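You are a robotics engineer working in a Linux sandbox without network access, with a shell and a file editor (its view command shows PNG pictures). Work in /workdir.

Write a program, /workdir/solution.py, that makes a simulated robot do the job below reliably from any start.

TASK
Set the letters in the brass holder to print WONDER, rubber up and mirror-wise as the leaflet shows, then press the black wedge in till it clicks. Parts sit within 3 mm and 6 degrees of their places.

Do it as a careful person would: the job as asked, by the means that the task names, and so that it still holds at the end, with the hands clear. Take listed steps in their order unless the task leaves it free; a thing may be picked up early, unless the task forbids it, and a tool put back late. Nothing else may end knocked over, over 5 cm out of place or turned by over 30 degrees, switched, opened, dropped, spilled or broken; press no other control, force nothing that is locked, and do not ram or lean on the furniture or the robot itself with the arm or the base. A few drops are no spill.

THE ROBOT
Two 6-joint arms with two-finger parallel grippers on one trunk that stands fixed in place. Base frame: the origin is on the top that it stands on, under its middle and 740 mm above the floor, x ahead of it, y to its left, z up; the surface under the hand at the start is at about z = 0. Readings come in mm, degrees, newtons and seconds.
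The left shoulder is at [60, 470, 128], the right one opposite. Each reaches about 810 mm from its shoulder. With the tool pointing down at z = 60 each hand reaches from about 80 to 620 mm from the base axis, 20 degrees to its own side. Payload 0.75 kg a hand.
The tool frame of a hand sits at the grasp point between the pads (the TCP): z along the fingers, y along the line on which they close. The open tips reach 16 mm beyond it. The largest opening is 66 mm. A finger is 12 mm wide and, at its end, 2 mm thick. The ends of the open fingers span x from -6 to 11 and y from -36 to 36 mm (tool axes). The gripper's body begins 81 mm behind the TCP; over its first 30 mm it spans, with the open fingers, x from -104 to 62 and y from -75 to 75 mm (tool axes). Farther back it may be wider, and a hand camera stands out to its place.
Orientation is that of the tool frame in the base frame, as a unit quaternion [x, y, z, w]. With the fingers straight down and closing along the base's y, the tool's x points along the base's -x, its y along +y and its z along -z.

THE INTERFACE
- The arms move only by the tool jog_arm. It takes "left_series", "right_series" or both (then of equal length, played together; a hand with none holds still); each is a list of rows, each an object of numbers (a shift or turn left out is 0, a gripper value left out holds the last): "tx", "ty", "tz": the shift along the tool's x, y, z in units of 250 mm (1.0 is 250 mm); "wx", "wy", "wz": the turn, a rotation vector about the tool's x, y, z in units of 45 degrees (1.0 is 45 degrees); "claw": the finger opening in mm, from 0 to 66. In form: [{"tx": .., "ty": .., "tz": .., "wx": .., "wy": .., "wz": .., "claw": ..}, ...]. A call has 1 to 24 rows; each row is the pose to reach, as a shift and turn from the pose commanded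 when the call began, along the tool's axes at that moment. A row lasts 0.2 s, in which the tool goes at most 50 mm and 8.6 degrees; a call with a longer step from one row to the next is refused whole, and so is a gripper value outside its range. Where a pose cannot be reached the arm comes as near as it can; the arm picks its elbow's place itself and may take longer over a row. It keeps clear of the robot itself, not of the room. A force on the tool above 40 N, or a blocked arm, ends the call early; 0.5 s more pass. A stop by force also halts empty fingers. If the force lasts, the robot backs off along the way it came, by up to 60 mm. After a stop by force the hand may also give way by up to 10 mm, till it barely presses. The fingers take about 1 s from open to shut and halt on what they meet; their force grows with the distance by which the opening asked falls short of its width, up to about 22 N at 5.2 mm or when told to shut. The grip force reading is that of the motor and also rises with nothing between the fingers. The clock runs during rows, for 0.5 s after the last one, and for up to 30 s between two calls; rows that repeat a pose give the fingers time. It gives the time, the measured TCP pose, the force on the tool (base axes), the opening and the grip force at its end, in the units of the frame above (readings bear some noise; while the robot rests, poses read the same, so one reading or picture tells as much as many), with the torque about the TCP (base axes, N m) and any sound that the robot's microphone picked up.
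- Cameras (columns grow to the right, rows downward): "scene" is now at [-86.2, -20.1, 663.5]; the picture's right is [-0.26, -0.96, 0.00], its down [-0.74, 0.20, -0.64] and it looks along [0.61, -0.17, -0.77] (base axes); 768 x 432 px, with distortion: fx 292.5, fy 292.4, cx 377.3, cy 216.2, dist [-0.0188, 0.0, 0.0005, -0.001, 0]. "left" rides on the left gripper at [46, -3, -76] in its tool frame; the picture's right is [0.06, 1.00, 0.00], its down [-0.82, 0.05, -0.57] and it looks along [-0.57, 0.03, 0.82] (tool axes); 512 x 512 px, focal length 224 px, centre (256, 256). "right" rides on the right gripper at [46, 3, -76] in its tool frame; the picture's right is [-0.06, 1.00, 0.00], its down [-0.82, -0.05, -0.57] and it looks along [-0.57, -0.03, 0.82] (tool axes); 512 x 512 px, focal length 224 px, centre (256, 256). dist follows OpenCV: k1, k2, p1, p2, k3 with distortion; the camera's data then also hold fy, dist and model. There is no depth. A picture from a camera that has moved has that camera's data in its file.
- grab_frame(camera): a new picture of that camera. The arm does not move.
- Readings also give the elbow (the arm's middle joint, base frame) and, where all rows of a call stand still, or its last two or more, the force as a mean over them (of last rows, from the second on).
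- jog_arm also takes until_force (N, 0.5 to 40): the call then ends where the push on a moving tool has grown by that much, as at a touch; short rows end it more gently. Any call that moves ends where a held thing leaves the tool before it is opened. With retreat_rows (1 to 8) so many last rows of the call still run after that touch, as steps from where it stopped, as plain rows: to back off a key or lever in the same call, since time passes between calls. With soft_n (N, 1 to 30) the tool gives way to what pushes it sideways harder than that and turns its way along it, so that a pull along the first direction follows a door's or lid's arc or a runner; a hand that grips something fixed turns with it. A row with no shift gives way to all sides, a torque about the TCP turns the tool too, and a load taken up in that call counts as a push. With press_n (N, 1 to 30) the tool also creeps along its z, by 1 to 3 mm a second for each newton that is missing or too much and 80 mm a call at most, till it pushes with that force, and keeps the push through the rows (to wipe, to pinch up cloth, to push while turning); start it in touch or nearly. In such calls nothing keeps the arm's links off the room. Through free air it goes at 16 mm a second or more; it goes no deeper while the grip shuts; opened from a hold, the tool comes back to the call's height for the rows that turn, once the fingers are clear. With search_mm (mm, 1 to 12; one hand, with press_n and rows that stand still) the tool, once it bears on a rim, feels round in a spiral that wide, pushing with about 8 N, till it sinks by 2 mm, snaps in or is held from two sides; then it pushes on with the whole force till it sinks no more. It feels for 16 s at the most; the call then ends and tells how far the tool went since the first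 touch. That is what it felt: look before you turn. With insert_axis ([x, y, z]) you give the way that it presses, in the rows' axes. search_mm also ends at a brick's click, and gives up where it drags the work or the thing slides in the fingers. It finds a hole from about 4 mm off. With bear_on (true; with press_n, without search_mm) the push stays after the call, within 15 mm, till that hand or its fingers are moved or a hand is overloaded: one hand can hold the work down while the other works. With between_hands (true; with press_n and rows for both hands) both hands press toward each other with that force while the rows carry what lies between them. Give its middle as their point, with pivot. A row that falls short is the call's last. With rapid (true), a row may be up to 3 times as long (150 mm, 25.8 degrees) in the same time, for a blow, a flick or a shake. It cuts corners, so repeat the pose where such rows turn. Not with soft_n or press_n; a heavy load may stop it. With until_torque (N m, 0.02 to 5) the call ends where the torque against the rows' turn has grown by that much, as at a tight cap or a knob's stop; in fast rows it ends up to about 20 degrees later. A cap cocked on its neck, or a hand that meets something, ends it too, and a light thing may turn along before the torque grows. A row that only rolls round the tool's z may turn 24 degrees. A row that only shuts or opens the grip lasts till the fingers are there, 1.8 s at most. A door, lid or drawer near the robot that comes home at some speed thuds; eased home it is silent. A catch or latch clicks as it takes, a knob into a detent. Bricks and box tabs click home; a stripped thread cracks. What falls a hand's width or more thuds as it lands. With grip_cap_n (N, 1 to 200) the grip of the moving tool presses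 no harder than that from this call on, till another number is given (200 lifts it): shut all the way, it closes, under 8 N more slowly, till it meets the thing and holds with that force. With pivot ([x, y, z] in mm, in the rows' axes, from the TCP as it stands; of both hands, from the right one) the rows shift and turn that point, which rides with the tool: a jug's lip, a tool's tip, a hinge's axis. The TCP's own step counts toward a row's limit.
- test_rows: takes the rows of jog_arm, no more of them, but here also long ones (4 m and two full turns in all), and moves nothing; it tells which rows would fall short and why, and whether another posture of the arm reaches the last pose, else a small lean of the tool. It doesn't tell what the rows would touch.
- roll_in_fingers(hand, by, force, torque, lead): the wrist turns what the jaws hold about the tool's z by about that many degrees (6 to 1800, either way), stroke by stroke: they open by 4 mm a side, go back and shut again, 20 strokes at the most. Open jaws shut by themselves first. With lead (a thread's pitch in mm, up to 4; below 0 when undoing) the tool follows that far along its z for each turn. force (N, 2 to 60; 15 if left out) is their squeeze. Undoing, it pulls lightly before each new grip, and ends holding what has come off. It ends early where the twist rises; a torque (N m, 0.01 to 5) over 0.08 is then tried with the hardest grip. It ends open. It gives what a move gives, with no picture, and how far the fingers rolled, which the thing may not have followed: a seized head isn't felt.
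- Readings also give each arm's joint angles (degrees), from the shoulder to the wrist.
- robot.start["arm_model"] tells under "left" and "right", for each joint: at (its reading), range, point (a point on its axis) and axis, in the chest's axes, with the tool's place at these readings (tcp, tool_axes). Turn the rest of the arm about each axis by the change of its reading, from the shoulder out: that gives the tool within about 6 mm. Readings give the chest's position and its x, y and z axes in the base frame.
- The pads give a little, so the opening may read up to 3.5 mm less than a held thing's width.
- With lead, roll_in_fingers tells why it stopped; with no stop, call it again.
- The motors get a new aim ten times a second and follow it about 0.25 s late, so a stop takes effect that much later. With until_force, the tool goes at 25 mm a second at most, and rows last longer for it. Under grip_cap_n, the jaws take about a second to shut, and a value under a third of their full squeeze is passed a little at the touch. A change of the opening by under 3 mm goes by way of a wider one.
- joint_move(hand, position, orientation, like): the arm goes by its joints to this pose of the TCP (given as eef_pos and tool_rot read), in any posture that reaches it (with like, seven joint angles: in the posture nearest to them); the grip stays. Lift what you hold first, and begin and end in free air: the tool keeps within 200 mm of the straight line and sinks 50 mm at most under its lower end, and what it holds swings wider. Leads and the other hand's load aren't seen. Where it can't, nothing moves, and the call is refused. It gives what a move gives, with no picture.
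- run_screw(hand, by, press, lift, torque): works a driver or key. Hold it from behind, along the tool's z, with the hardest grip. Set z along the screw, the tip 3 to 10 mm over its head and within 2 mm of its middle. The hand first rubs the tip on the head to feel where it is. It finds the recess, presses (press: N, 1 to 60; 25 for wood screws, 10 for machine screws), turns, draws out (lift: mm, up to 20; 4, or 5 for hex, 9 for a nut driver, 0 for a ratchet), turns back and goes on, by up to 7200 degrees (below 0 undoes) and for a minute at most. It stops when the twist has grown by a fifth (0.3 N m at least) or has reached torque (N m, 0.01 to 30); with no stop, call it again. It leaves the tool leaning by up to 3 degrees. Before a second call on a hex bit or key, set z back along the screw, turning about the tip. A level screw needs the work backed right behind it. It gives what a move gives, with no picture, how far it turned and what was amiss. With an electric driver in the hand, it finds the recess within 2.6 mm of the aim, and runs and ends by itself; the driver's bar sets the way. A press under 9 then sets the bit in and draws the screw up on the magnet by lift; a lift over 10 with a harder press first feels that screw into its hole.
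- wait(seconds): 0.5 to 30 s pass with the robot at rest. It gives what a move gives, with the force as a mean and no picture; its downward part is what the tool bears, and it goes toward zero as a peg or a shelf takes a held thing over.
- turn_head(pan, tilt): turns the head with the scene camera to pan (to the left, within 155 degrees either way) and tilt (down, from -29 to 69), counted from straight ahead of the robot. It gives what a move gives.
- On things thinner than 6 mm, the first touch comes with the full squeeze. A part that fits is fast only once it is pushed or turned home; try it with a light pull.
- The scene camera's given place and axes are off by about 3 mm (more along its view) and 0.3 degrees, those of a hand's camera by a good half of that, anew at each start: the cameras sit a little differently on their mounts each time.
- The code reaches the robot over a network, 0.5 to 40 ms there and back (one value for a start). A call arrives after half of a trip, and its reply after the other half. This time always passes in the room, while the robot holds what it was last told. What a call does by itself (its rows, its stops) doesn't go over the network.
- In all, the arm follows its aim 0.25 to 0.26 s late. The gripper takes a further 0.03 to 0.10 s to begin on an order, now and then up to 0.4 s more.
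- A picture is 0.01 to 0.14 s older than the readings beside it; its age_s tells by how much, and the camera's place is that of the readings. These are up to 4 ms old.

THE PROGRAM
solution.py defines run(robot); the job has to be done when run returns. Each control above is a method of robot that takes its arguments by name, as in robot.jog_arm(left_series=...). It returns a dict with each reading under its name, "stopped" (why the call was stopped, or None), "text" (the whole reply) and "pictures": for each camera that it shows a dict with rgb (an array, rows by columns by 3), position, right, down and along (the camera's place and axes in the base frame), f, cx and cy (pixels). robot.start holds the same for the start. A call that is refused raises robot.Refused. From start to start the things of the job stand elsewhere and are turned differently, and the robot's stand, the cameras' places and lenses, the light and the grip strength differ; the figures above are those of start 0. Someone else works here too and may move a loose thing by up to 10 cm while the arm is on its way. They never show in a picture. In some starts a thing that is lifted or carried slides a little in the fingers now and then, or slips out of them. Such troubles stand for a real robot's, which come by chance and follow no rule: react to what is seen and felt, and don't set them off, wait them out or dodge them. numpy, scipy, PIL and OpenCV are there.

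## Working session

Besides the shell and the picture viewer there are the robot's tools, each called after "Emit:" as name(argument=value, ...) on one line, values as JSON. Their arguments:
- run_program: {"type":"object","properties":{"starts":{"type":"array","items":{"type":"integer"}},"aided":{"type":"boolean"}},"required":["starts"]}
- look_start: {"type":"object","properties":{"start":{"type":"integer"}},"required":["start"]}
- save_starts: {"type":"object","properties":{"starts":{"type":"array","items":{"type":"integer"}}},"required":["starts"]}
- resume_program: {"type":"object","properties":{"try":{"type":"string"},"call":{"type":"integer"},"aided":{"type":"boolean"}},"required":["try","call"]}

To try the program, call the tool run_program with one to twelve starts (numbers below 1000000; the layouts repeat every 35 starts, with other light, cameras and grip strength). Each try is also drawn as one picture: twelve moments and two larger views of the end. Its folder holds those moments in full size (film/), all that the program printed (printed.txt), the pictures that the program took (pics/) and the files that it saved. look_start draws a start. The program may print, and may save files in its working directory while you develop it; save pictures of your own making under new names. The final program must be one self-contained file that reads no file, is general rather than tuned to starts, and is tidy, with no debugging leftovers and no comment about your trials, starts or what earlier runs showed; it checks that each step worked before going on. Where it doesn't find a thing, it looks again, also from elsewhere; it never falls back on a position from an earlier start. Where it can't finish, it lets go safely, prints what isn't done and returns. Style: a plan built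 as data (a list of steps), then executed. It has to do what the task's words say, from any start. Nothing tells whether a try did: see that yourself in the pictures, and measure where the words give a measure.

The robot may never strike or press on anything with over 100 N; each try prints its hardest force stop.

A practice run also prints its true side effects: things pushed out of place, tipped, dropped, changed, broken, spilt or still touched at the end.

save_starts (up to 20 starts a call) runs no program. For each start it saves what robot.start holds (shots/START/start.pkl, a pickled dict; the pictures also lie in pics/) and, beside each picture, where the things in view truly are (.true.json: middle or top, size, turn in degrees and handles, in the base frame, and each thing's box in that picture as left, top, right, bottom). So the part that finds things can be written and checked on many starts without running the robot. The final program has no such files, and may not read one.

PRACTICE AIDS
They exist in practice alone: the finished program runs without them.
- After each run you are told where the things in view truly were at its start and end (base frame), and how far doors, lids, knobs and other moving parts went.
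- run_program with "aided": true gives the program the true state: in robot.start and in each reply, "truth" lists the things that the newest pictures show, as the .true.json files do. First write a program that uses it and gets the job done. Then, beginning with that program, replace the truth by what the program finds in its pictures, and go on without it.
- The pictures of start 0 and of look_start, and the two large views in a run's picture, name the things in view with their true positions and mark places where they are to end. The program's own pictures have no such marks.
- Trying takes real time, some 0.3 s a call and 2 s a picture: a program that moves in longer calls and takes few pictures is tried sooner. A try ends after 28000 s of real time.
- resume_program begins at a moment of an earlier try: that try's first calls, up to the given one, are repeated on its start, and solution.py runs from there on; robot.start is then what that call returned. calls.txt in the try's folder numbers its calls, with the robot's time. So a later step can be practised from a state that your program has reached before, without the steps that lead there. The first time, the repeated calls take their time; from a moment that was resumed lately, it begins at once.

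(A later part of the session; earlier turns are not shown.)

Emit:
run_program(starts=[8,1,4,7,11,12], aided=true)

```text
start 8: the program ran to its end; ended at 986 s after 579 calls; force stops 0; side effects: none; picture: runs/032_start8/film.png
truly, at the start (base frame, mm): brass letter holder middle [128.0, -22.0, 12.0], turned 67.0 degrees; letter r stamp middle [277.0, -191.0, 16.0], turned 106.0 degrees; letter e stamp middle [429.0, -356.0, 16.0], turned 146.0 degrees; letter d stamp middle [472.0, -131.0, 16.0], turned -135.0 degrees; letter n stamp middle [251.0, -268.0, 16.0], turned -120.0 degrees; letter o stamp middle [413.0, -249.0, 16.0], turned -110.0 degrees; letter w stamp middle [488.0, -286.0, 16.0], turned 16.0 degrees; locking wedge middle [452.0, 29.0, 14.0], turned 165.0 degrees; shrine column middle [423.0, 345.0, 69.0], turned -90.0 degrees; shrine plinth middle [318.0, 495.0, 10.0], turned -90.0 degrees; shrine column middle [423.0, 285.0, 69.0], turned -90.0 degrees; column stand middle [423.0, 315.0, 10.0], turned -90.0 degrees; leaflet middle [627.0, 495.0, 133.0], turned -90.0 degrees; shrine roof middle [298.0, 270.0, 22.0], turned -90.0 degrees; letter s stamp middle [338.0, -460.0, 16.0], turned -90.0 degrees; brass finial middle [413.0, 220.0, 15.0], turned -90.0 degrees
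truly, at the end (base frame, mm): brass letter holder middle [127.0, -25.0, 12.0], turned 67.0 degrees; letter r stamp middle [104.0, -78.0, 27.0], turned 66.0 degrees; letter e stamp middle [110.0, -64.0, 27.0], turned 67.0 degrees; letter d stamp middle [117.0, -49.0, 27.0], turned 67.0 degrees; letter n stamp middle [124.0, -31.0, 27.0], turned -113.0 degrees; letter o stamp middle [132.0, -13.0, 27.0], turned 67.0 degrees; letter w stamp middle [142.0, 10.0, 27.0], turned 67.0 degrees; locking wedge middle [151.0, 30.0, 25.0], turned 67.0 degrees; shrine column middle [423.0, 345.0, 69.0], turned -90.0 degrees; letter s stamp middle [338.0, -460.0, 16.0], turned -90.0 degrees; shrine plinth middle [318.0, 495.0, 10.0], turned -90.0 degrees; shrine column middle [423.0, 285.0, 69.0], turned -90.0 degrees; leaflet middle [627.0, 495.0, 133.0], turned -90.0 degrees; column stand middle [423.0, 315.0, 10.0], turned -90.0 degrees; shrine roof middle [298.0, 270.0, 22.0], turned -90.0 degrees; leaflet middle [626.0, -269.0, 133.0], turned -91.0 degrees
Trying to set the R: the R is not in its place.
Trying to set the R: the holder is not where it was.
Trying to set the R: the R is nowhere to be seen.
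Trying to set the O: the O has left the fingers.
Trying to press the wedge in till it clicks: the wedge has left the fingers.
WONDER is set and the wedge has clicked.
calls 579 clock 986.1 cpu 41

start 1: the program ran to its end; ended at 487 s after 357 calls; force stops 0; side effects: none; picture: runs/032_start1/film.png
truly, at the start (base frame, mm): brass letter holder middle [299.0, -206.0, 12.0], turned -153.0 degrees; letter r stamp middle [399.0, -77.0, 16.0], turned -17.0 degrees; letter e stamp middle [356.0, 132.0, 16.0], turned 19.0 degrees; letter d stamp middle [165.0, -225.0, 16.0], turned -144.0 degrees; letter n stamp middle [244.0, -400.0, 16.0], turned -80.0 degrees; letter o stamp middle [291.0, -360.0, 16.0], turned -122.0 degrees; letter w stamp middle [242.0, -121.0, 16.0], turned 170.0 degrees; locking wedge middle [319.0, 14.0, 14.0], turned 15.0 degrees; shrine column middle [423.0, 395.0, 69.0], turned -90.0 degrees; shrine column middle [423.0, 335.0, 69.0], turned -90.0 degrees; letter s stamp middle [338.0, -410.0, 16.0], turned -90.0 degrees; shrine plinth middle [318.0, 545.0, 10.0], turned -90.0 degrees; column stand middle [423.0, 365.0, 10.0], turned -90.0 degrees; leaflet middle [626.0, 545.0, 133.0], turned -90.0 degrees; shrine roof middle [298.0, 320.0, 22.0], turned -90.0 degrees; brass finial middle [413.0, 270.0, 15.0], turned -90.0 degrees
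truly, at the end (base frame, mm): brass letter holder middle [300.0, -206.0, 12.0], turned -153.0 degrees; letter r stamp middle [351.0, -179.0, 27.0], turned -153.0 degrees; letter e stamp middle [337.0, -186.0, 27.0], turned -153.0 degrees; letter d stamp middle [323.0, -194.0, 27.0], turned -153.0 degrees; letter n stamp middle [306.0, -202.0, 27.0], turned 27.0 degrees; letter o stamp middle [285.0, -211.0, 29.0], turned 27.0 degrees; letter w stamp middle [242.0, -121.0, 16.0], turned 170.0 degrees; locking wedge middle [319.0, 14.0, 14.0], turned 15.0 degrees; shrine column middle [423.0, 395.0, 69.0], turned -90.0 degrees; shrine column middle [423.0, 335.0, 69.0], turned -90.0 degrees; letter s stamp middle [338.0, -410.0, 16.0], turned -90.0 degrees; shrine plinth middle [318.0, 545.0, 10.0], turned -90.0 degrees; column stand middle [423.0, 365.0, 10.0], turned -90.0 degrees; leaflet middle [626.0, 545.0, 133.0], turned -90.0 degrees; shrine roof middle [298.0, 320.0, 22.0], turned -90.0 degrees; brass finial middle [413.0, 270.0, 15.0], turned -90.0 degrees
Trying to set the D: the D has left the fingers.
Trying to set the O: stopped in row 5 (right hand): the held thing left the tool; the commanded pose is now the measured one.
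Trying to set the O: the holder is not in sight.
Trying to set the O: the holder is not in sight.
Trying to set the O: the holder is not in sight.
Trying to set the O: the holder is not in sight.
Trying to set the O: the holder is not in sight.
Trying to set the O: the holder is not in sight.
Trying to set the O: the holder is not in sight.
Trying to set the O: the holder is not in sight.
Trying to set the O: the holder is not in sight.
Trying to set the O: the holder is not in sight.
Trying to set the O: the holder is not in sight.
Not done: set the O; set the W; press the wedge in till it clicks; take the hands away.
calls 357 clock 487.4 cpu 23

start 4: the program ran to its end; ended at 593 s after 570 calls; force stops 0; side effects: none; picture: runs/032_start4/film.png
truly, at the start (base frame, mm): brass letter holder middle [253.0, -241.0, 12.0], turned 169.0 degrees; letter r stamp middle [452.0, -135.0, 16.0], turned -163.0 degrees; letter e stamp middle [444.0, -234.0, 16.0], turned -78.0 degrees; letter d stamp middle [407.0, -78.0, 16.0], turned 22.0 degrees; letter n stamp middle [318.0, -334.0, 16.0], turned 27.0 degrees; letter o stamp middle [343.0, -109.0, 16.0], turned 58.0 degrees; letter w stamp middle [323.0, 42.0, 16.0], turned -32.0 degrees; locking wedge middle [430.0, -308.0, 14.0], turned -169.0 degrees; shrine column middle [423.0, 395.0, 69.0], turned -90.0 degrees; shrine column middle [423.0, 335.0, 69.0], turned -90.0 degrees; letter s stamp middle [338.0, -410.0, 16.0], turned -90.0 degrees; shrine plinth middle [318.0, 545.0, 10.0], turned -90.0 degrees; column stand middle [423.0, 365.0, 10.0], turned -90.0 degrees; leaflet middle [626.0, 545.0, 133.0], turned -90.0 degrees; shrine roof middle [298.0, 320.0, 22.0], turned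 -90.0 degrees; brass finial middle [413.0, 270.0, 15.0], turned -90.0 degrees
truly, at the end (base frame, mm): brass letter holder middle [255.0, -235.0, 12.0], turned 170.0 degrees; letter r stamp middle [313.0, -245.0, 27.0], turned 170.0 degrees; letter e stamp middle [297.0, -242.0, 27.0], turned 170.0 degrees; letter d stamp middle [281.0, -239.0, 27.0], turned 170.0 degrees; letter n stamp middle [263.0, -236.0, 27.0], turned 170.0 degrees; letter o stamp middle [242.0, -232.0, 27.0], turned 170.0 degrees; letter w stamp middle [218.0, -228.0, 27.0], turned 170.0 degrees; locking wedge middle [197.0, -224.0, 25.0], turned -9.0 degrees; shrine column middle [423.0, 395.0, 69.0], turned -90.0 degrees; shrine column middle [423.0, 335.0, 69.0], turned -90.0 degrees; letter s stamp middle [338.0, -410.0, 16.0], turned -90.0 degrees; shrine plinth middle [318.0, 545.0, 10.0], turned -90.0 degrees; column stand middle [423.0, 365.0, 10.0], turned -90.0 degrees; leaflet middle [626.0, 545.0, 133.0], turned -90.0 degrees; shrine roof middle [298.0, 320.0, 22.0], turned -90.0 degrees; brass finial middle [413.0, 270.0, 15.0], turned -90.0 degrees
Trying to set the E: the E has left the fingers.
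Trying to set the N: the N has left the fingers.
Trying to press the wedge in till it clicks: the wedge has left the fingers.
WONDER is set and the wedge has clicked.
calls 570 clock 592.8 cpu 25

start 7: the program ran to its end; ended at 745 s after 459 calls; force stops 0; side effects: none; picture: runs/032_start7/film.png
truly, at the start (base frame, mm): brass letter holder middle [278.0, 67.0, 12.0], turned -1.0 degrees; letter r stamp middle [280.0, -288.0, 16.0], turned 171.0 degrees; letter e stamp middle [24.0, -203.0, 16.0], turned 109.0 degrees; letter d stamp middle [307.0, -140.0, 16.0], turned -80.0 degrees; letter n stamp middle [262.0, -10.0, 16.0], turned -118.0 degrees; letter o stamp middle [257.0, -139.0, 16.0], turned 133.0 degrees; letter w stamp middle [181.0, -74.0, 16.0], turned 51.0 degrees; locking wedge middle [348.0, -133.0, 14.0], turned -179.0 degrees; leaflet middle [505.0, -176.0, 133.0], turned -98.0 degrees; brass finial middle [313.0, 220.0, 15.0], turned -90.0 degrees; brass finial middle [313.0, 270.0, 15.0], turned -90.0 degrees; shrine column middle [323.0, 335.0, 69.0], turned -90.0 degrees; letter a stamp middle [168.0, -20.0, 16.0], turned -90.0 degrees; letter s stamp middle [238.0, -410.0, 16.0], turned -90.0 degrees; moss paint tub middle [578.0, 105.0, 23.0], turned -90.0 degrees; shrine column middle [323.0, 395.0, 69.0], turned -90.0 degrees
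truly, at the end (base frame, mm): brass letter holder middle [278.0, 67.0, 12.0], turned 0.0 degrees; letter r stamp middle [220.0, 67.0, 27.0], turned 0.0 degrees; letter e stamp middle [235.0, 67.0, 27.0], turned 0.0 degrees; letter d stamp middle [252.0, 67.0, 27.0], turned 0.0 degrees; letter n stamp middle [271.0, 67.0, 27.0], turned 180.0 degrees; letter o stamp middle [291.0, 66.0, 27.0], turned 0.0 degrees; letter w stamp middle [316.0, 67.0, 27.0], turned 0.0 degrees; locking wedge middle [338.0, 66.0, 25.0], turned 180.0 degrees; shrine column middle [323.0, 395.0, 69.0], turned -90.0 degrees; leaflet middle [527.0, 545.0, 133.0], turned -90.0 degrees; shrine column middle [323.0, 335.0, 69.0], turned -90.0 degrees; column stand middle [323.0, 365.0, 10.0], turned -90.0 degrees; letter s stamp middle [238.0, -410.0, 16.0], turned -90.0 degrees; plum paint tub middle [578.0, -495.0, 23.0], turned -105.0 degrees; shrine plinth middle [218.0, 545.0, 10.0], turned -90.0 degrees; brass finial middle [313.0, 270.0, 15.0], turned -90.0 degrees
Trying to set the E: the E has left the fingers.
Trying to set the N: the N has left the fingers.
WONDER is set and the wedge has clicked.
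calls 459 clock 745.3 cpu 27

start 11: the program ran to its end; ended at 1062 s after 624 calls; force stops 0; side effects: none; picture: runs/032_start11/film.png
truly, at the start (base frame, mm): brass letter holder middle [294.0, -161.0, 12.0], turned 76.0 degrees; letter r stamp middle [431.0, -183.0, 16.0], turned -101.0 degrees; letter e stamp middle [307.0, -276.0, 16.0], turned 33.0 degrees; letter d stamp middle [158.0, -191.0, 16.0], turned -91.0 degrees; letter n stamp middle [402.0, -326.0, 16.0], turned -77.0 degrees; letter o stamp middle [387.0, -109.0, 16.0], turned 36.0 degrees; letter w stamp middle [461.0, 56.0, 16.0], turned 167.0 degrees; locking wedge middle [384.0, 73.0, 14.0], turned 36.0 degrees; letter a stamp middle [268.0, -20.0, 16.0], turned -90.0 degrees; letter s stamp middle [338.0, -410.0, 16.0], turned -90.0 degrees; brass finial middle [413.0, 220.0, 15.0], turned -90.0 degrees; brass finial middle [413.0, 270.0, 15.0], turned -90.0 degrees; leaflet middle [605.0, -177.0, 133.0], turned -90.0 degrees; shrine roof middle [298.0, 320.0, 22.0], turned -90.0 degrees; plum paint tub middle [678.0, -495.0, 23.0], turned -105.0 degrees; shrine column middle [423.0, 335.0, 69.0], turned -90.0 degrees
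truly, at the end (base frame, mm): brass letter holder middle [294.0, -162.0, 12.0], turned 76.0 degrees; letter r stamp middle [279.0, -219.0, 27.0], turned 76.0 degrees; letter e stamp middle [283.0, -203.0, 27.0], turned 76.0 degrees; letter d stamp middle [287.0, -187.0, 27.0], turned 76.0 degrees; letter n stamp middle [292.0, -169.0, 27.0], turned 76.0 degrees; letter o stamp middle [297.0, -149.0, 27.0], turned 76.0 degrees; letter w stamp middle [303.0, -126.0, 27.0], turned 76.0 degrees; locking wedge middle [309.0, -104.0, 25.0], turned 76.0 degrees; shrine column middle [423.0, 395.0, 69.0], turned -90.0 degrees; shrine column middle [423.0, 335.0, 69.0], turned -90.0 degrees; letter s stamp middle [338.0, -410.0, 16.0], turned -90.0 degrees; shrine plinth middle [318.0, 545.0, 10.0], turned -90.0 degrees; column stand middle [423.0, 365.0, 10.0], turned -90.0 degrees; leaflet middle [627.0, 545.0, 133.0], turned -90.0 degrees; shrine roof middle [298.0, 320.0, 22.0], turned -90.0 degrees; brass finial middle [413.0, 270.0, 15.0], turned -90.0 degrees
Trying to set the N: the N has left the fingers.
Trying to set the O: the O has left the fingers.
Trying to set the O: the O is not where it was.
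Trying to set the W: the W has left the fingers.
Trying to press the wedge in till it clicks: the wedge has left the fingers.
WONDER is set and the wedge has clicked.
calls 624 clock 1061.5 cpu 44

start 12: the program ran to its end; ended at 718 s after 448 calls; force stops 0; side effects: type wedge is still touched; picture: runs/032_start12/film.png
truly, at the start (base frame, mm): brass letter holder middle [369.0, -83.0, 12.0], turned -10.0 degrees; letter r stamp middle [428.0, -255.0, 16.0], turned 160.0 degrees; letter e stamp middle [168.0, -256.0, 16.0], turned 56.0 degrees; letter d stamp middle [353.0, -6.0, 16.0], turned 3.0 degrees; letter n stamp middle [436.0, -303.0, 16.0], turned 98.0 degrees; letter o stamp middle [249.0, -199.0, 16.0], turned -173.0 degrees; letter w stamp middle [379.0, 35.0, 16.0], turned -88.0 degrees; locking wedge middle [264.0, -437.0, 14.0], turned 143.0 degrees; letter a stamp middle [268.0, -20.0, 16.0], turned -90.0 degrees; brass finial middle [413.0, 220.0, 15.0], turned -90.0 degrees; letter s stamp middle [338.0, -410.0, 16.0], turned -90.0 degrees; brass finial middle [413.0, 270.0, 15.0], turned -90.0 degrees; shrine column middle [423.0, 335.0, 69.0], turned -90.0 degrees; leaflet middle [608.0, -187.0, 133.0], turned -91.0 degrees; shrine roof middle [298.0, 320.0, 22.0], turned -90.0 degrees; moss paint tub middle [678.0, 105.0, 23.0], turned -90.0 degrees
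truly, at the end (base frame, mm): brass letter holder middle [369.0, -83.0, 12.0], turned -10.0 degrees; letter r stamp middle [311.0, -73.0, 27.0], turned -10.0 degrees; letter e stamp middle [327.0, -76.0, 27.0], turned -10.0 degrees; letter d stamp middle [343.0, -79.0, 27.0], turned -10.0 degrees; letter n stamp middle [362.0, -82.0, 27.0], turned -10.0 degrees; letter o stamp middle [382.0, -85.0, 27.0], turned -10.0 degrees; letter w stamp middle [406.0, -90.0, 27.0], turned -10.0 degrees; locking wedge middle [394.0, 469.0, 216.0], turned 179.0 degrees; shrine column middle [423.0, 395.0, 69.0], turned -90.0 degrees; shrine column middle [423.0, 335.0, 69.0], turned -90.0 degrees; letter s stamp middle [338.0, -410.0, 16.0], turned -90.0 degrees; shrine plinth middle [318.0, 545.0, 10.0], turned -90.0 degrees; column stand middle [423.0, 365.0, 10.0], turned -90.0 degrees; leaflet middle [627.0, 545.0, 133.0], turned -90.0 degrees; shrine roof middle [298.0, 320.0, 22.0], turned -90.0 degrees; brass finial middle [413.0, 270.0, 15.0], turned -90.0 degrees
Trying to set the R: the R has left the fingers.
Trying to set the O: the O has left the fingers.
Trying to press the wedge in till it clicks: the wedge has left the fingers.
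Trying to press the wedge in till it clicks: the left arm has no clear way.
Trying to press the wedge in till it clicks: the left arm has no clear way.
Trying to press the wedge in till it clicks: the left arm has no clear way.
Trying to press the wedge in till it clicks: the left arm has no clear way.
Trying to press the wedge in till it clicks: the left arm has no clear way.
Trying to press the wedge in till it clicks: the left arm has no clear way.
Trying to press the wedge in till it clicks: the left arm has no clear way.
Trying to press the wedge in till it clicks: the left arm has no clear way.
Trying to press the wedge in till it clicks: the left arm has no clear way.
Trying to press the wedge in till it clicks: the left arm has no clear way.
Trying to press the wedge in till it clicks: the left arm has no clear way.
While letting go: the left arm has no clear way.
Not done: press the wedge in till it clicks; take the hands away.
calls 448 clock 717.5 cpu 48
```

```bash
cd /workdir && grep -v "  fit " runs/032_start8/res.txt | sed -n '/insert R/,/take -> R/p' | cut -c1-200 | head -40; echo; grep -v "  fit " runs/032_start12/res.txt | sed -n '/DROP wedge/,$p' | cut -c1-200 | head -30; echo; grep -v "  fit " runs/032_start1/res.txt | tail -32 | head -14 | cut -c1-200
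```

```text
 19    26  insert R cost 0.0 slack 0 entry 7
 21    29   sight_holder -> piece [30.2 -0.7 62.5] [0.1 0.3 0.4] TRUE R dxyz [30.8 -1.  64. ] yaw 0 tilt 0
 24    33   sight_holder -> piece [ 6.1  3.2 29.2] [ 4.8 -0.1  0.1] TRUE R dxyz [ 5.8  1.5 29. ] yaw -1 tilt 5
 27    37     push piece [ 8.2  3.  20.6] [ 4.9 -0.4 -0.3] F [-0.2 -1.2  1.1] w 20.8
 28    39     push piece [ 7.4 -0.1 20.5] [ 4.8  0.1 -0. ] F [-0.1  0.6 -0.5] w 20.8
 29    40     push piece [ 7.4 -0.4 17.3] [-0.1 -0.1 -0. ] F [-2.7 -0.7  0.5] w 20.8
 30    42     push piece [ 7.4  0.3 11.6] [ 0.3 -0.8 -0.1] F [1.3 0.  0.2] w 20.8
 31    45     push piece [ 0.1 -0.2 13.7] [-0.  -0.6 -0.1] F [ 7.1  0.9 -2. ] w 20.8
 36    52  sight_holder -> [131.8 -26.7  -2.7] [-0. -0. 67.] 
 36    52  recover 
 36    52  pick R
 38    56   study -> N(254,-272,60) O(416,-251,70) A(274,-73,-90) D(473,-132,-133) wedge(451,27,166) strangers [(500, -290), (440, -358), (349, -464), (420, 171), (419, 220)] off [-0.  -0.6 -0.6  0.8 
 40    60   study -> N(254,-272,60) A(274,-73,-90) D(473,-132,-133) wedge(451,27,166) W(488,-286,16) O(411,-248,69) E(429,-355,144) strangers [(349, -464), (420, 171), (419, 220)] off [-0.  -0.6 -0.6 
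 42    63   study -> N(254,-272,60) A(274,-73,-90) D(473,-132,-133) wedge(451,27,166) W(488,-286,16) O(411,-248,69) E(429,-355,144) S(338,-458,89) strangers [(420, 171), (419, 220)] off [ 0.  -0.6 -0.
 47    74   study -> N(254,-272,60) A(274,-73,-90) D(473,-132,-133) wedge(441,25,-16) W(488,-286,16) O(411,-248,69) E(429,-355,144) S(338,-458,89) strangers [] off [0. 0. 0. 0. 0. 0.]
 50    79   survey -> N(254,-272,60) A(274,-73,-90) D(473,-132,-133) wedge(441,25,-16) W(488,-286,16) O(411,-248,69) E(429,-355,144) S(338,-458,89) strangers [(420, 171), (419, 220)] H [131.8 -26.7  -
 50    79   search_holder R
 53    86    sight_holder -> [120.8 -11.9   3.9] [-0.  -0.  64.3] 
 55    88    sight_holder -> [122.5  -9.6   1.7] [-0.  -0.  66.6] 
 55    88    grab R at [-35.   -0.7  30. ] TRUE in holder [-37.2   0.5  19. ] tilt 90
 61   100     !! grab the holder is not where it was
 61   100    !! search_holder the holder is not where it was
 61   100   !! pick the holder is not where it was
 61   100  recover 
 65   108  survey -> N(254,-272,60) A(257,-64,-93) D(473,-132,-133) wedge(441,25,-16) W(488,-286,16) O(411,-248,69) E(429,-355,144) S(338,-458,89) strangers [(420, 171), (419, 220)] H [134.7 -22.2   0
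 65   108  pick R
 68   112   study -> N(254,-272,60) A(257,-64,-93) D(473,-132,-133) wedge(442,27,164) W(488,-286,16) O(411,-248,69) E(429,-355,144) S(338,-458,89) strangers [] off [-0.1  0.5  0.5  0.6  0.5 -1. ]
 71   118   survey -> N(254,-272,60) A(257,-64,-93) D(473,-132,-133) wedge(442,27,164) W(488,-286,16) O(411,-248,69) E(429,-355,144) S(338,-458,89) strangers [(420, 171), (419, 220)] H [134.7 -22.2   
 71   118   search_holder R
 74   125    sight_holder -> [120.4 -13.2   3.4] [ 0.  -0.  65.6] 
 76   126    sight_holder -> [122.6 -11.1   1.3] [ 0.  -0.  67.2] 
 76   126    grab R at [-34.9  -0.8  30. ] TRUE in holder [-37.2   0.5  19. ] tilt 90
 79   132     sight_holder -> [127.6 -22.5 -16.7] [ 0.  -0.  66.2] 
 85   141       settle left 6.5 of 1.3 after 3
 86   143   search_holder -> TRUE in holder [-37.2   0.5  19. ] tilt 90
 90   151   survey -> N(254,-272,60) A(257,-64,-93) D(473,-132,-133) wedge(442,27,164) W(488,-286,16) O(411,-248,69) E(429,-355,144) S(338,-458,89) strangers [(420, 171), (419, 220), (139, -64)] H [12
 93   158   study -> N(254,-272,60) A(257,-64,-93) D(473,-132,-133) wedge(442,27,164) W(488,-286,16) O(411,-248,69) E(429,-355,144) S(338,-458,89) strangers [(420, 171), (419, 220)] off [-0.2  0.4  0.
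 95   162   study -> N(254,-272,60) A(257,-64,-93) D(473,-132,-133) wedge(442,27,164) W(488,-286,16) O(411,-248,69) E(429,-355,144) S(338,-458,89) strangers [] off [-0.2  0.4  0.4  1.   0.3 -1.5]
 98   167   survey -> N(254,-272,60) A(257,-64,-93) D(473,-132,-133) wedge(442,27,164) W(488,-286,16) O(411,-248,69) E(429,-355,144) S(338,-458,89) strangers [(420, 171), (419, 220), (139, -64)] H [12
101   174   study -> N(254,-272,60) D(473,-132,-133) wedge(442,27,164) W(488,-286,16) O(411,-248,69) E(429,-355,144) S(338,-458,89) A(262,-64,-91) strangers [(420, 171), (419, 220)] off [-0.2  0.4  0.

416   644  DROP wedge 40 -5
416   644  recover 
425   656  survey -> S(335,-409,94) A(273,-30,-86) strangers [(298, 233), (415, 218), (319, 227), (391, -119), (393, -38)] H [374.3 -85.7  -3.4] [ 0.   0.  -6.7]
425   656  pick wedge
427   661   sight_holder -> [374.  -87.8  -3.4] [ 0.   0.  -6.7] 
429   664   study -> S(335,-409,94) A(272,-27,-86) wedge(411,-45,-3,L90) strangers [(298, 233), (415, 218), (319, 227)] off [ 0.1 -0.3 -0.3  1.7 -0.8  1.7]
429   664   view_wedge -> lean 90 [411.9 -45.8   7. ] [-85.6  57.   85.6] [[400.0, -33.0, 7.0], 90, -95.0]
435   679   study -> S(335,-409,94) A(272,-27,-86) wedge(404,-48,-44,L90) strangers [(298, 233), (415, 218), (319, 227)] off [ 0.1 -0.1 -0.1 -0.2  0.3 -1.5]
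435   679   sight_piece -> [404.3 -48.4   6.6] [-82.9  59.3  82.9] true [400. -33.   0.] [ -0.  -0. -95.]
438   682   sight_piece -> [403.8 -48.4   6.3] [-83.   59.3  83. ] true [400. -33.   0.] [ -0.  -0. -95.]
444   691   take -> wedge True w 21.1
445   691  pick -> wedge left w 21.1 direct 0 hold [-12.7  -0.1  21.5] pitch -55
445   691  put_down wedge
445   691   !! put_down the left arm has no clear way
445   691  recover 
446   694  put_down wedge
446   694   !! put_down the left arm has no clear way
446   694  recover 
446   694  put_down wedge
446   694   !! put_down the left arm has no clear way
446   694  recover 
446   694  put_down wedge
446   694   !! put_down the left arm has no clear way
446   694  recover 
446   694  put_down wedge
446   694   !! put_down the left arm has no clear way
446   694  recover 
446   694  put_down wedge
446   694   !! put_down the left arm has no clear way
446   694  recover 

255   387   study -> wedge(322,15,13) S(337,-409,88) A(267,-16,-91) W(240,-119,168) O(290,-358,56) strangers [(302, 233)] off [-0.1 -0.7 -0.7 -1.   0.6 -2.3]
255   387   sight_piece -> [ 290.1 -358.4   -2.3] [ 0.  -0.  56.7] true [ 291. -360.    0.] [  -0.   -0. -122.]
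257   389   sight_piece -> [ 289.9 -358.7   -2.4] [ 0.  -0.  57.4] true [ 291. -360.    0.] [  -0.   -0. -122.]
260   394   take -> O True w 20.8
261   394     SLID [-1.6  0.2 -0.2] [-0.  -0.4  0.4] {}
261   394  pick -> O right w 20.8 direct 1 hold [-0.8 -0.2 33.5] pitch -0
266   403  DROP O -15 6
266   403  insert O cost 0.0 slack 0 entry 8
268   405     SLID [ -1.   -0.2 -13.4] [-0.2  0.2 -0.6] {'on_brass': True}
268   405   sight_holder -> piece [ 4.8 -2.3 45.6] [-0.2  0.2 -0.5] TRUE O dxyz [ 5.  -2.4 46. ] yaw 0 tilt 1
272   409   sight_holder -> piece [ 7.3  2.9 30.3] [ 5.  -0.5  0. ] TRUE O dxyz [ 6.8  1.2 30. ] yaw 0 tilt 5
274   412     push piece [ 6.3  2.6 20.8] [ 4.4  1.  -0.1] F [-3.3 -1.4  6.8] w 20.8
275   414   STOP stopped in row 5 (right hand): the held thing left the tool; the commanded pose is now the measured one
275   414     push piece [ 7.9 -1.4 18.4] [5.  0.1 0.1] F [-1.2  0.   0.7] w 0.0
```

```bash
cd /workdir && ls && wc -l parts/* core.py && cat parts/p1*
```

```text
__pycache__
an1.py
build.py
cal1.py
cal2.py
cal3.py
cal4.py
cal5.py
cal6.py
cal7.py
core.py
crop.py
dev.py
devlog.py
dl.sh
e1.py
e2.py
ed.py
exp1.py
g1.py
g2.py
g3.py
g4.py
g5.py
g6.py
harness.py
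mk.sh
mont.py
my
off.py
parts
pic.py
pics
plan1.py
q1.py
q10.py
q11.py
q12.py
q13.py
q14.py
q15.py
q2.py
q3.py
q4.py
q5.py
q6.py
q7.py
q8.py
q9.py
r1.py
r2.py
r3.py
runs
s1.py
s2.py
s3.py
s4.py
sab_collect.py
sab_drop.py
sab_wedge.py
shots
slips.py
sm.py
solution.py
start0
t1.py
t2.py
t3.py
tab.py
topview.py
v1.py
v2.py
v3.py
v4.py
w1.py
w10.py
w11.py
w12.py
w13.py
w14.py
w15.py
w16.py
w17.py
w2.py
w3.py
w4.py
w5.py
w6.py
w7.py
w8.py
w9.py
   189 parts/p1.py
   378 parts/p2.py
   177 parts/p3.py
   532 parts/p4.py
   580 parts/p5.py
  1884 core.py
  3740 total
"""Set the rubber letters of WONDER into the brass holder and lock them with the wedge.

Lengths are in mm, angles in degrees, poses are 4 x 4 matrices in the base frame.  A piece's own
frame has its origin under its foot, z up and x along the line of type.  The holder's x points to
the end that takes the wedge, so a piece that is set has the holder's axes.
"""
import itertools
from collections import namedtuple

import cv2
import numpy as np
from scipy.ndimage import gaussian_filter1d, maximum_filter
from scipy.spatial.transform import Rotation

# ------------------------------------------------------------------------------------- the things

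WEDGE = "wedge"
ROW = ("R", "E", "D", "N", "O", "W", WEDGE)      # from the holder's plain end, as in the leaflet
LETTERS = ROW.index(WEDGE)
WIDTH = {"W": 27.0, "O": 21.6, "N": 19.7, "D": 18.0, "E": 14.9, "R": 16.2, "A": 23.0, "S": 13.6,
         WEDGE: 14.0}
TWO_WAY = ("O", "N", "S", WEDGE)                 # the same after half a turn
DEPTH = 22.0
WOOD_TOP, RUBBER_TOP, GLYPH_TOP = 26.8, 29.35, 31.0
WEDGE_TOP, WEDGE_TAPER, WEDGE_FOOT = 28.0, 8.0, 7.5
HOLDER_LENGTH, HOLDER_WIDTH, RIM, FLOOR = 154.0, 39.1, 23.0, 11.0
CHANNEL_END, MARK = 66.7, 58.0                   # the dark mark on the floor is the wedge's place
GAP = 7.0                                        # between the row and a letter that is let down

GLYPH_ART = """
@GLYPHS@
"""
GLYPHS = {letter: np.array([[".-+#".index(c) / 3 for c in line.split()[i]]
                            for line in block.splitlines()], np.float32)
          for letters, block in zip(("WOND", "ERAS"), GLYPH_ART.strip().split("\n\n"))
          for i, letter in enumerate(letters)}


def row_end(count):
    """Where along the holder a closed-up row of so many pieces ends."""
    return -CHANNEL_END + sum(WIDTH[name] for name in ROW[:count])


def slot(name):
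    """Where the middle of a piece belongs along the holder."""
    return row_end(ROW.index(name)) + WIDTH[name] / 2 + (name == WEDGE)


def most_slack(name):
    """How far a row that ends with this piece may stop short, and leave room for the next one."""
    return max(0.0, CHANNEL_END - row_end(ROW.index(name) + 2) - 2 * GAP)


class Trouble(Exception):
    """A step did not come out as it should."""


# ------------------------------------------------------------------------------------------ poses

def pose(position=(0, 0, 0), rotation=None):
    matrix = np.eye(4)
    matrix[:3, 3] = position
    if rotation is not None:
        matrix[:3, :3] = rotation
    return matrix


def spin(vector):
    return Rotation.from_rotvec(vector, degrees=True).as_matrix()


def spin_of(rotation):
    return Rotation.from_matrix(rotation[:3, :3]).as_rotvec(degrees=True)


def shift(x=0.0, y=0.0, z=0.0):
    return pose((x, y, z))


def turn(x=0.0, y=0.0, z=0.0):
    return pose(rotation=spin((x, y, z)))


def upright(x, y, yaw, z=0.0):
    return shift(x, y, z) @ turn(z=yaw)


def inverse(matrix):
    return pose(-matrix[:3, :3].T @ matrix[:3, 3], matrix[:3, :3].T)


def carry(matrix, points):
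    return np.asarray(points) @ matrix[:3, :3].T + matrix[:3, 3]


def yaw_of(matrix):
    return np.degrees(np.arctan2(matrix[1, 0], matrix[0, 0]))


def lean_of(matrix):
    return np.degrees(np.arccos(np.clip(matrix[2, 2], -1, 1)))


def righting(place, axis=2):
    """The least turn that brings a face of a block square to an axis: flat, for the vertical."""
    normal = place[:3, np.argmax(abs(place[axis, :3]))]
    sine = np.cross(normal * np.sign(normal[axis]), np.eye(3)[axis])
    return np.degrees(sine / np.sinc(np.arcsin(np.linalg.norm(sine)) / np.pi))


def turned(place, vector, point):
    """A pose turned in the base frame about one of its own points."""
    pivot = pose(carry(place, point))
    return pivot @ turn(*vector) @ inverse(pivot) @ place


def angle_between(a, b):
    return np.linalg.norm(spin_of(inverse(a) @ b))


def nudges(place, xs, ys, yaws):
    """A pose shifted along its own level axes and turned about the vertical, in all these ways."""
    frame = upright(*place[:2, 3], yaw_of(place))
    grid = np.array(list(itertools.product(xs, ys, yaws)), float)
    moves = np.tile(np.eye(4), (len(grid), 1, 1))
    moves[:, :3, :3], moves[:, :2, 3] = spin(grid[:, 2:] * (0, 0, 1)), grid[:, :2]
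    return frame @ moves @ inverse(frame) @ place


def wrap(angle, period=360):
    return (angle + period / 2) % period - period / 2


def apart(a, b):
    """Level distance between two poses."""
    return np.hypot(*(a[:2, 3] - b[:2, 3]))


def direction(point, place):
    """The unit vector from a point toward a pose."""
    return (place[:3, 3] - point) / np.linalg.norm(place[:3, 3] - point)


def between(a, b, part):
    return pose(a[:3, 3] + part * (b[:3, 3] - a[:3, 3]),
                a[:3, :3] @ spin(part * spin_of(inverse(a) @ b)))


# ------------------------------------------------------------------------------------- kinematics

SIDE = {"left": 1, "right": -1}
SHOULDER = {hand: np.array([60.0, 470.0 * side, 128.0]) for hand, side in SIDE.items()}
UPPER_ARM, FOREARM, HAND_LENGTH = np.array([59.55, 0.0, 300.0]), 300.0, 199.8
JOINT_RANGE = np.array([[-175, -104, 2, -175, -105, -175], [175, 70, 178, 175, 126, 175]])
FLANGE = np.array([[0.0, 0.0, 1.0], [0.0, 1.0, 0.0], [-1.0, 0.0, 0.0]])
DOWN = turn(y=180)                               # fingers down, the camera looking along +x
Chain = namedtuple("Chain", "tool axes points")


def forward(hand, joints):
    """The tool's pose, and each joint's axis and place.  Both arms count as the right one."""
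    links = ((2, (0, 0, 0)), (1, UPPER_ARM), (1, (FOREARM, 0, 0)), (0, (0, 0, 0)),
             (1, (0, 0, 0)), (0, (HAND_LENGTH, 0, 0)))
    place, rotation, axes, points = SHOULDER[hand], np.eye(3), [], []
    for angle, (axis, link) in zip(np.subtract(joints, (0, 0, 90, 0, 0, 0)), links):
        axes.append(rotation[:, axis])
        points.append(place)
        rotation = rotation @ spin(np.eye(3)[axis] * angle)
        place = place + rotation @ link
    return Chain(pose(place, rotation @ FLANGE), np.array(axes), np.array(points))


def joints_for(hand, tool):
    """The joint angles for a tool pose; out of reach, those of the stretched arm."""
    wrist = tool[:3, 3] - HAND_LENGTH * tool[:3, 2] - SHOULDER[hand]
    span, upper = np.linalg.norm(wrist), np.linalg.norm(UPPER_ARM)
    cosines = ((upper ** 2 + span ** 2 - FOREARM ** 2) / (2 * upper * span),
               (upper ** 2 + FOREARM ** 2 - span ** 2) / (2 * upper * FOREARM))
    at_shoulder, at_elbow = np.degrees(np.arccos(np.clip(cosines, -1, 1)))
    crook, swing, rise = np.degrees(np.arctan2((UPPER_ARM[0], wrist[1], wrist[2]),
                                               (UPPER_ARM[2], wrist[0], np.hypot(*wrist[:2]))))
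    shoulder, elbow = 90 - rise - at_shoulder - crook, 180 - at_elbow + crook
    forearm = spin((0, 0, swing)) @ spin((0, shoulder + elbow - 90, 0))
    m = forearm.T @ tool[:3, :3] @ FLANGE.T
    wrist_joints = np.arctan2((m[1, 0], np.hypot(m[0, 1], m[0, 2]), m[0, 1]),
                              (-m[2, 0], m[0, 0], m[0, 2]))
    return np.r_[swing, shoulder, elbow, np.degrees(wrist_joints)]
```

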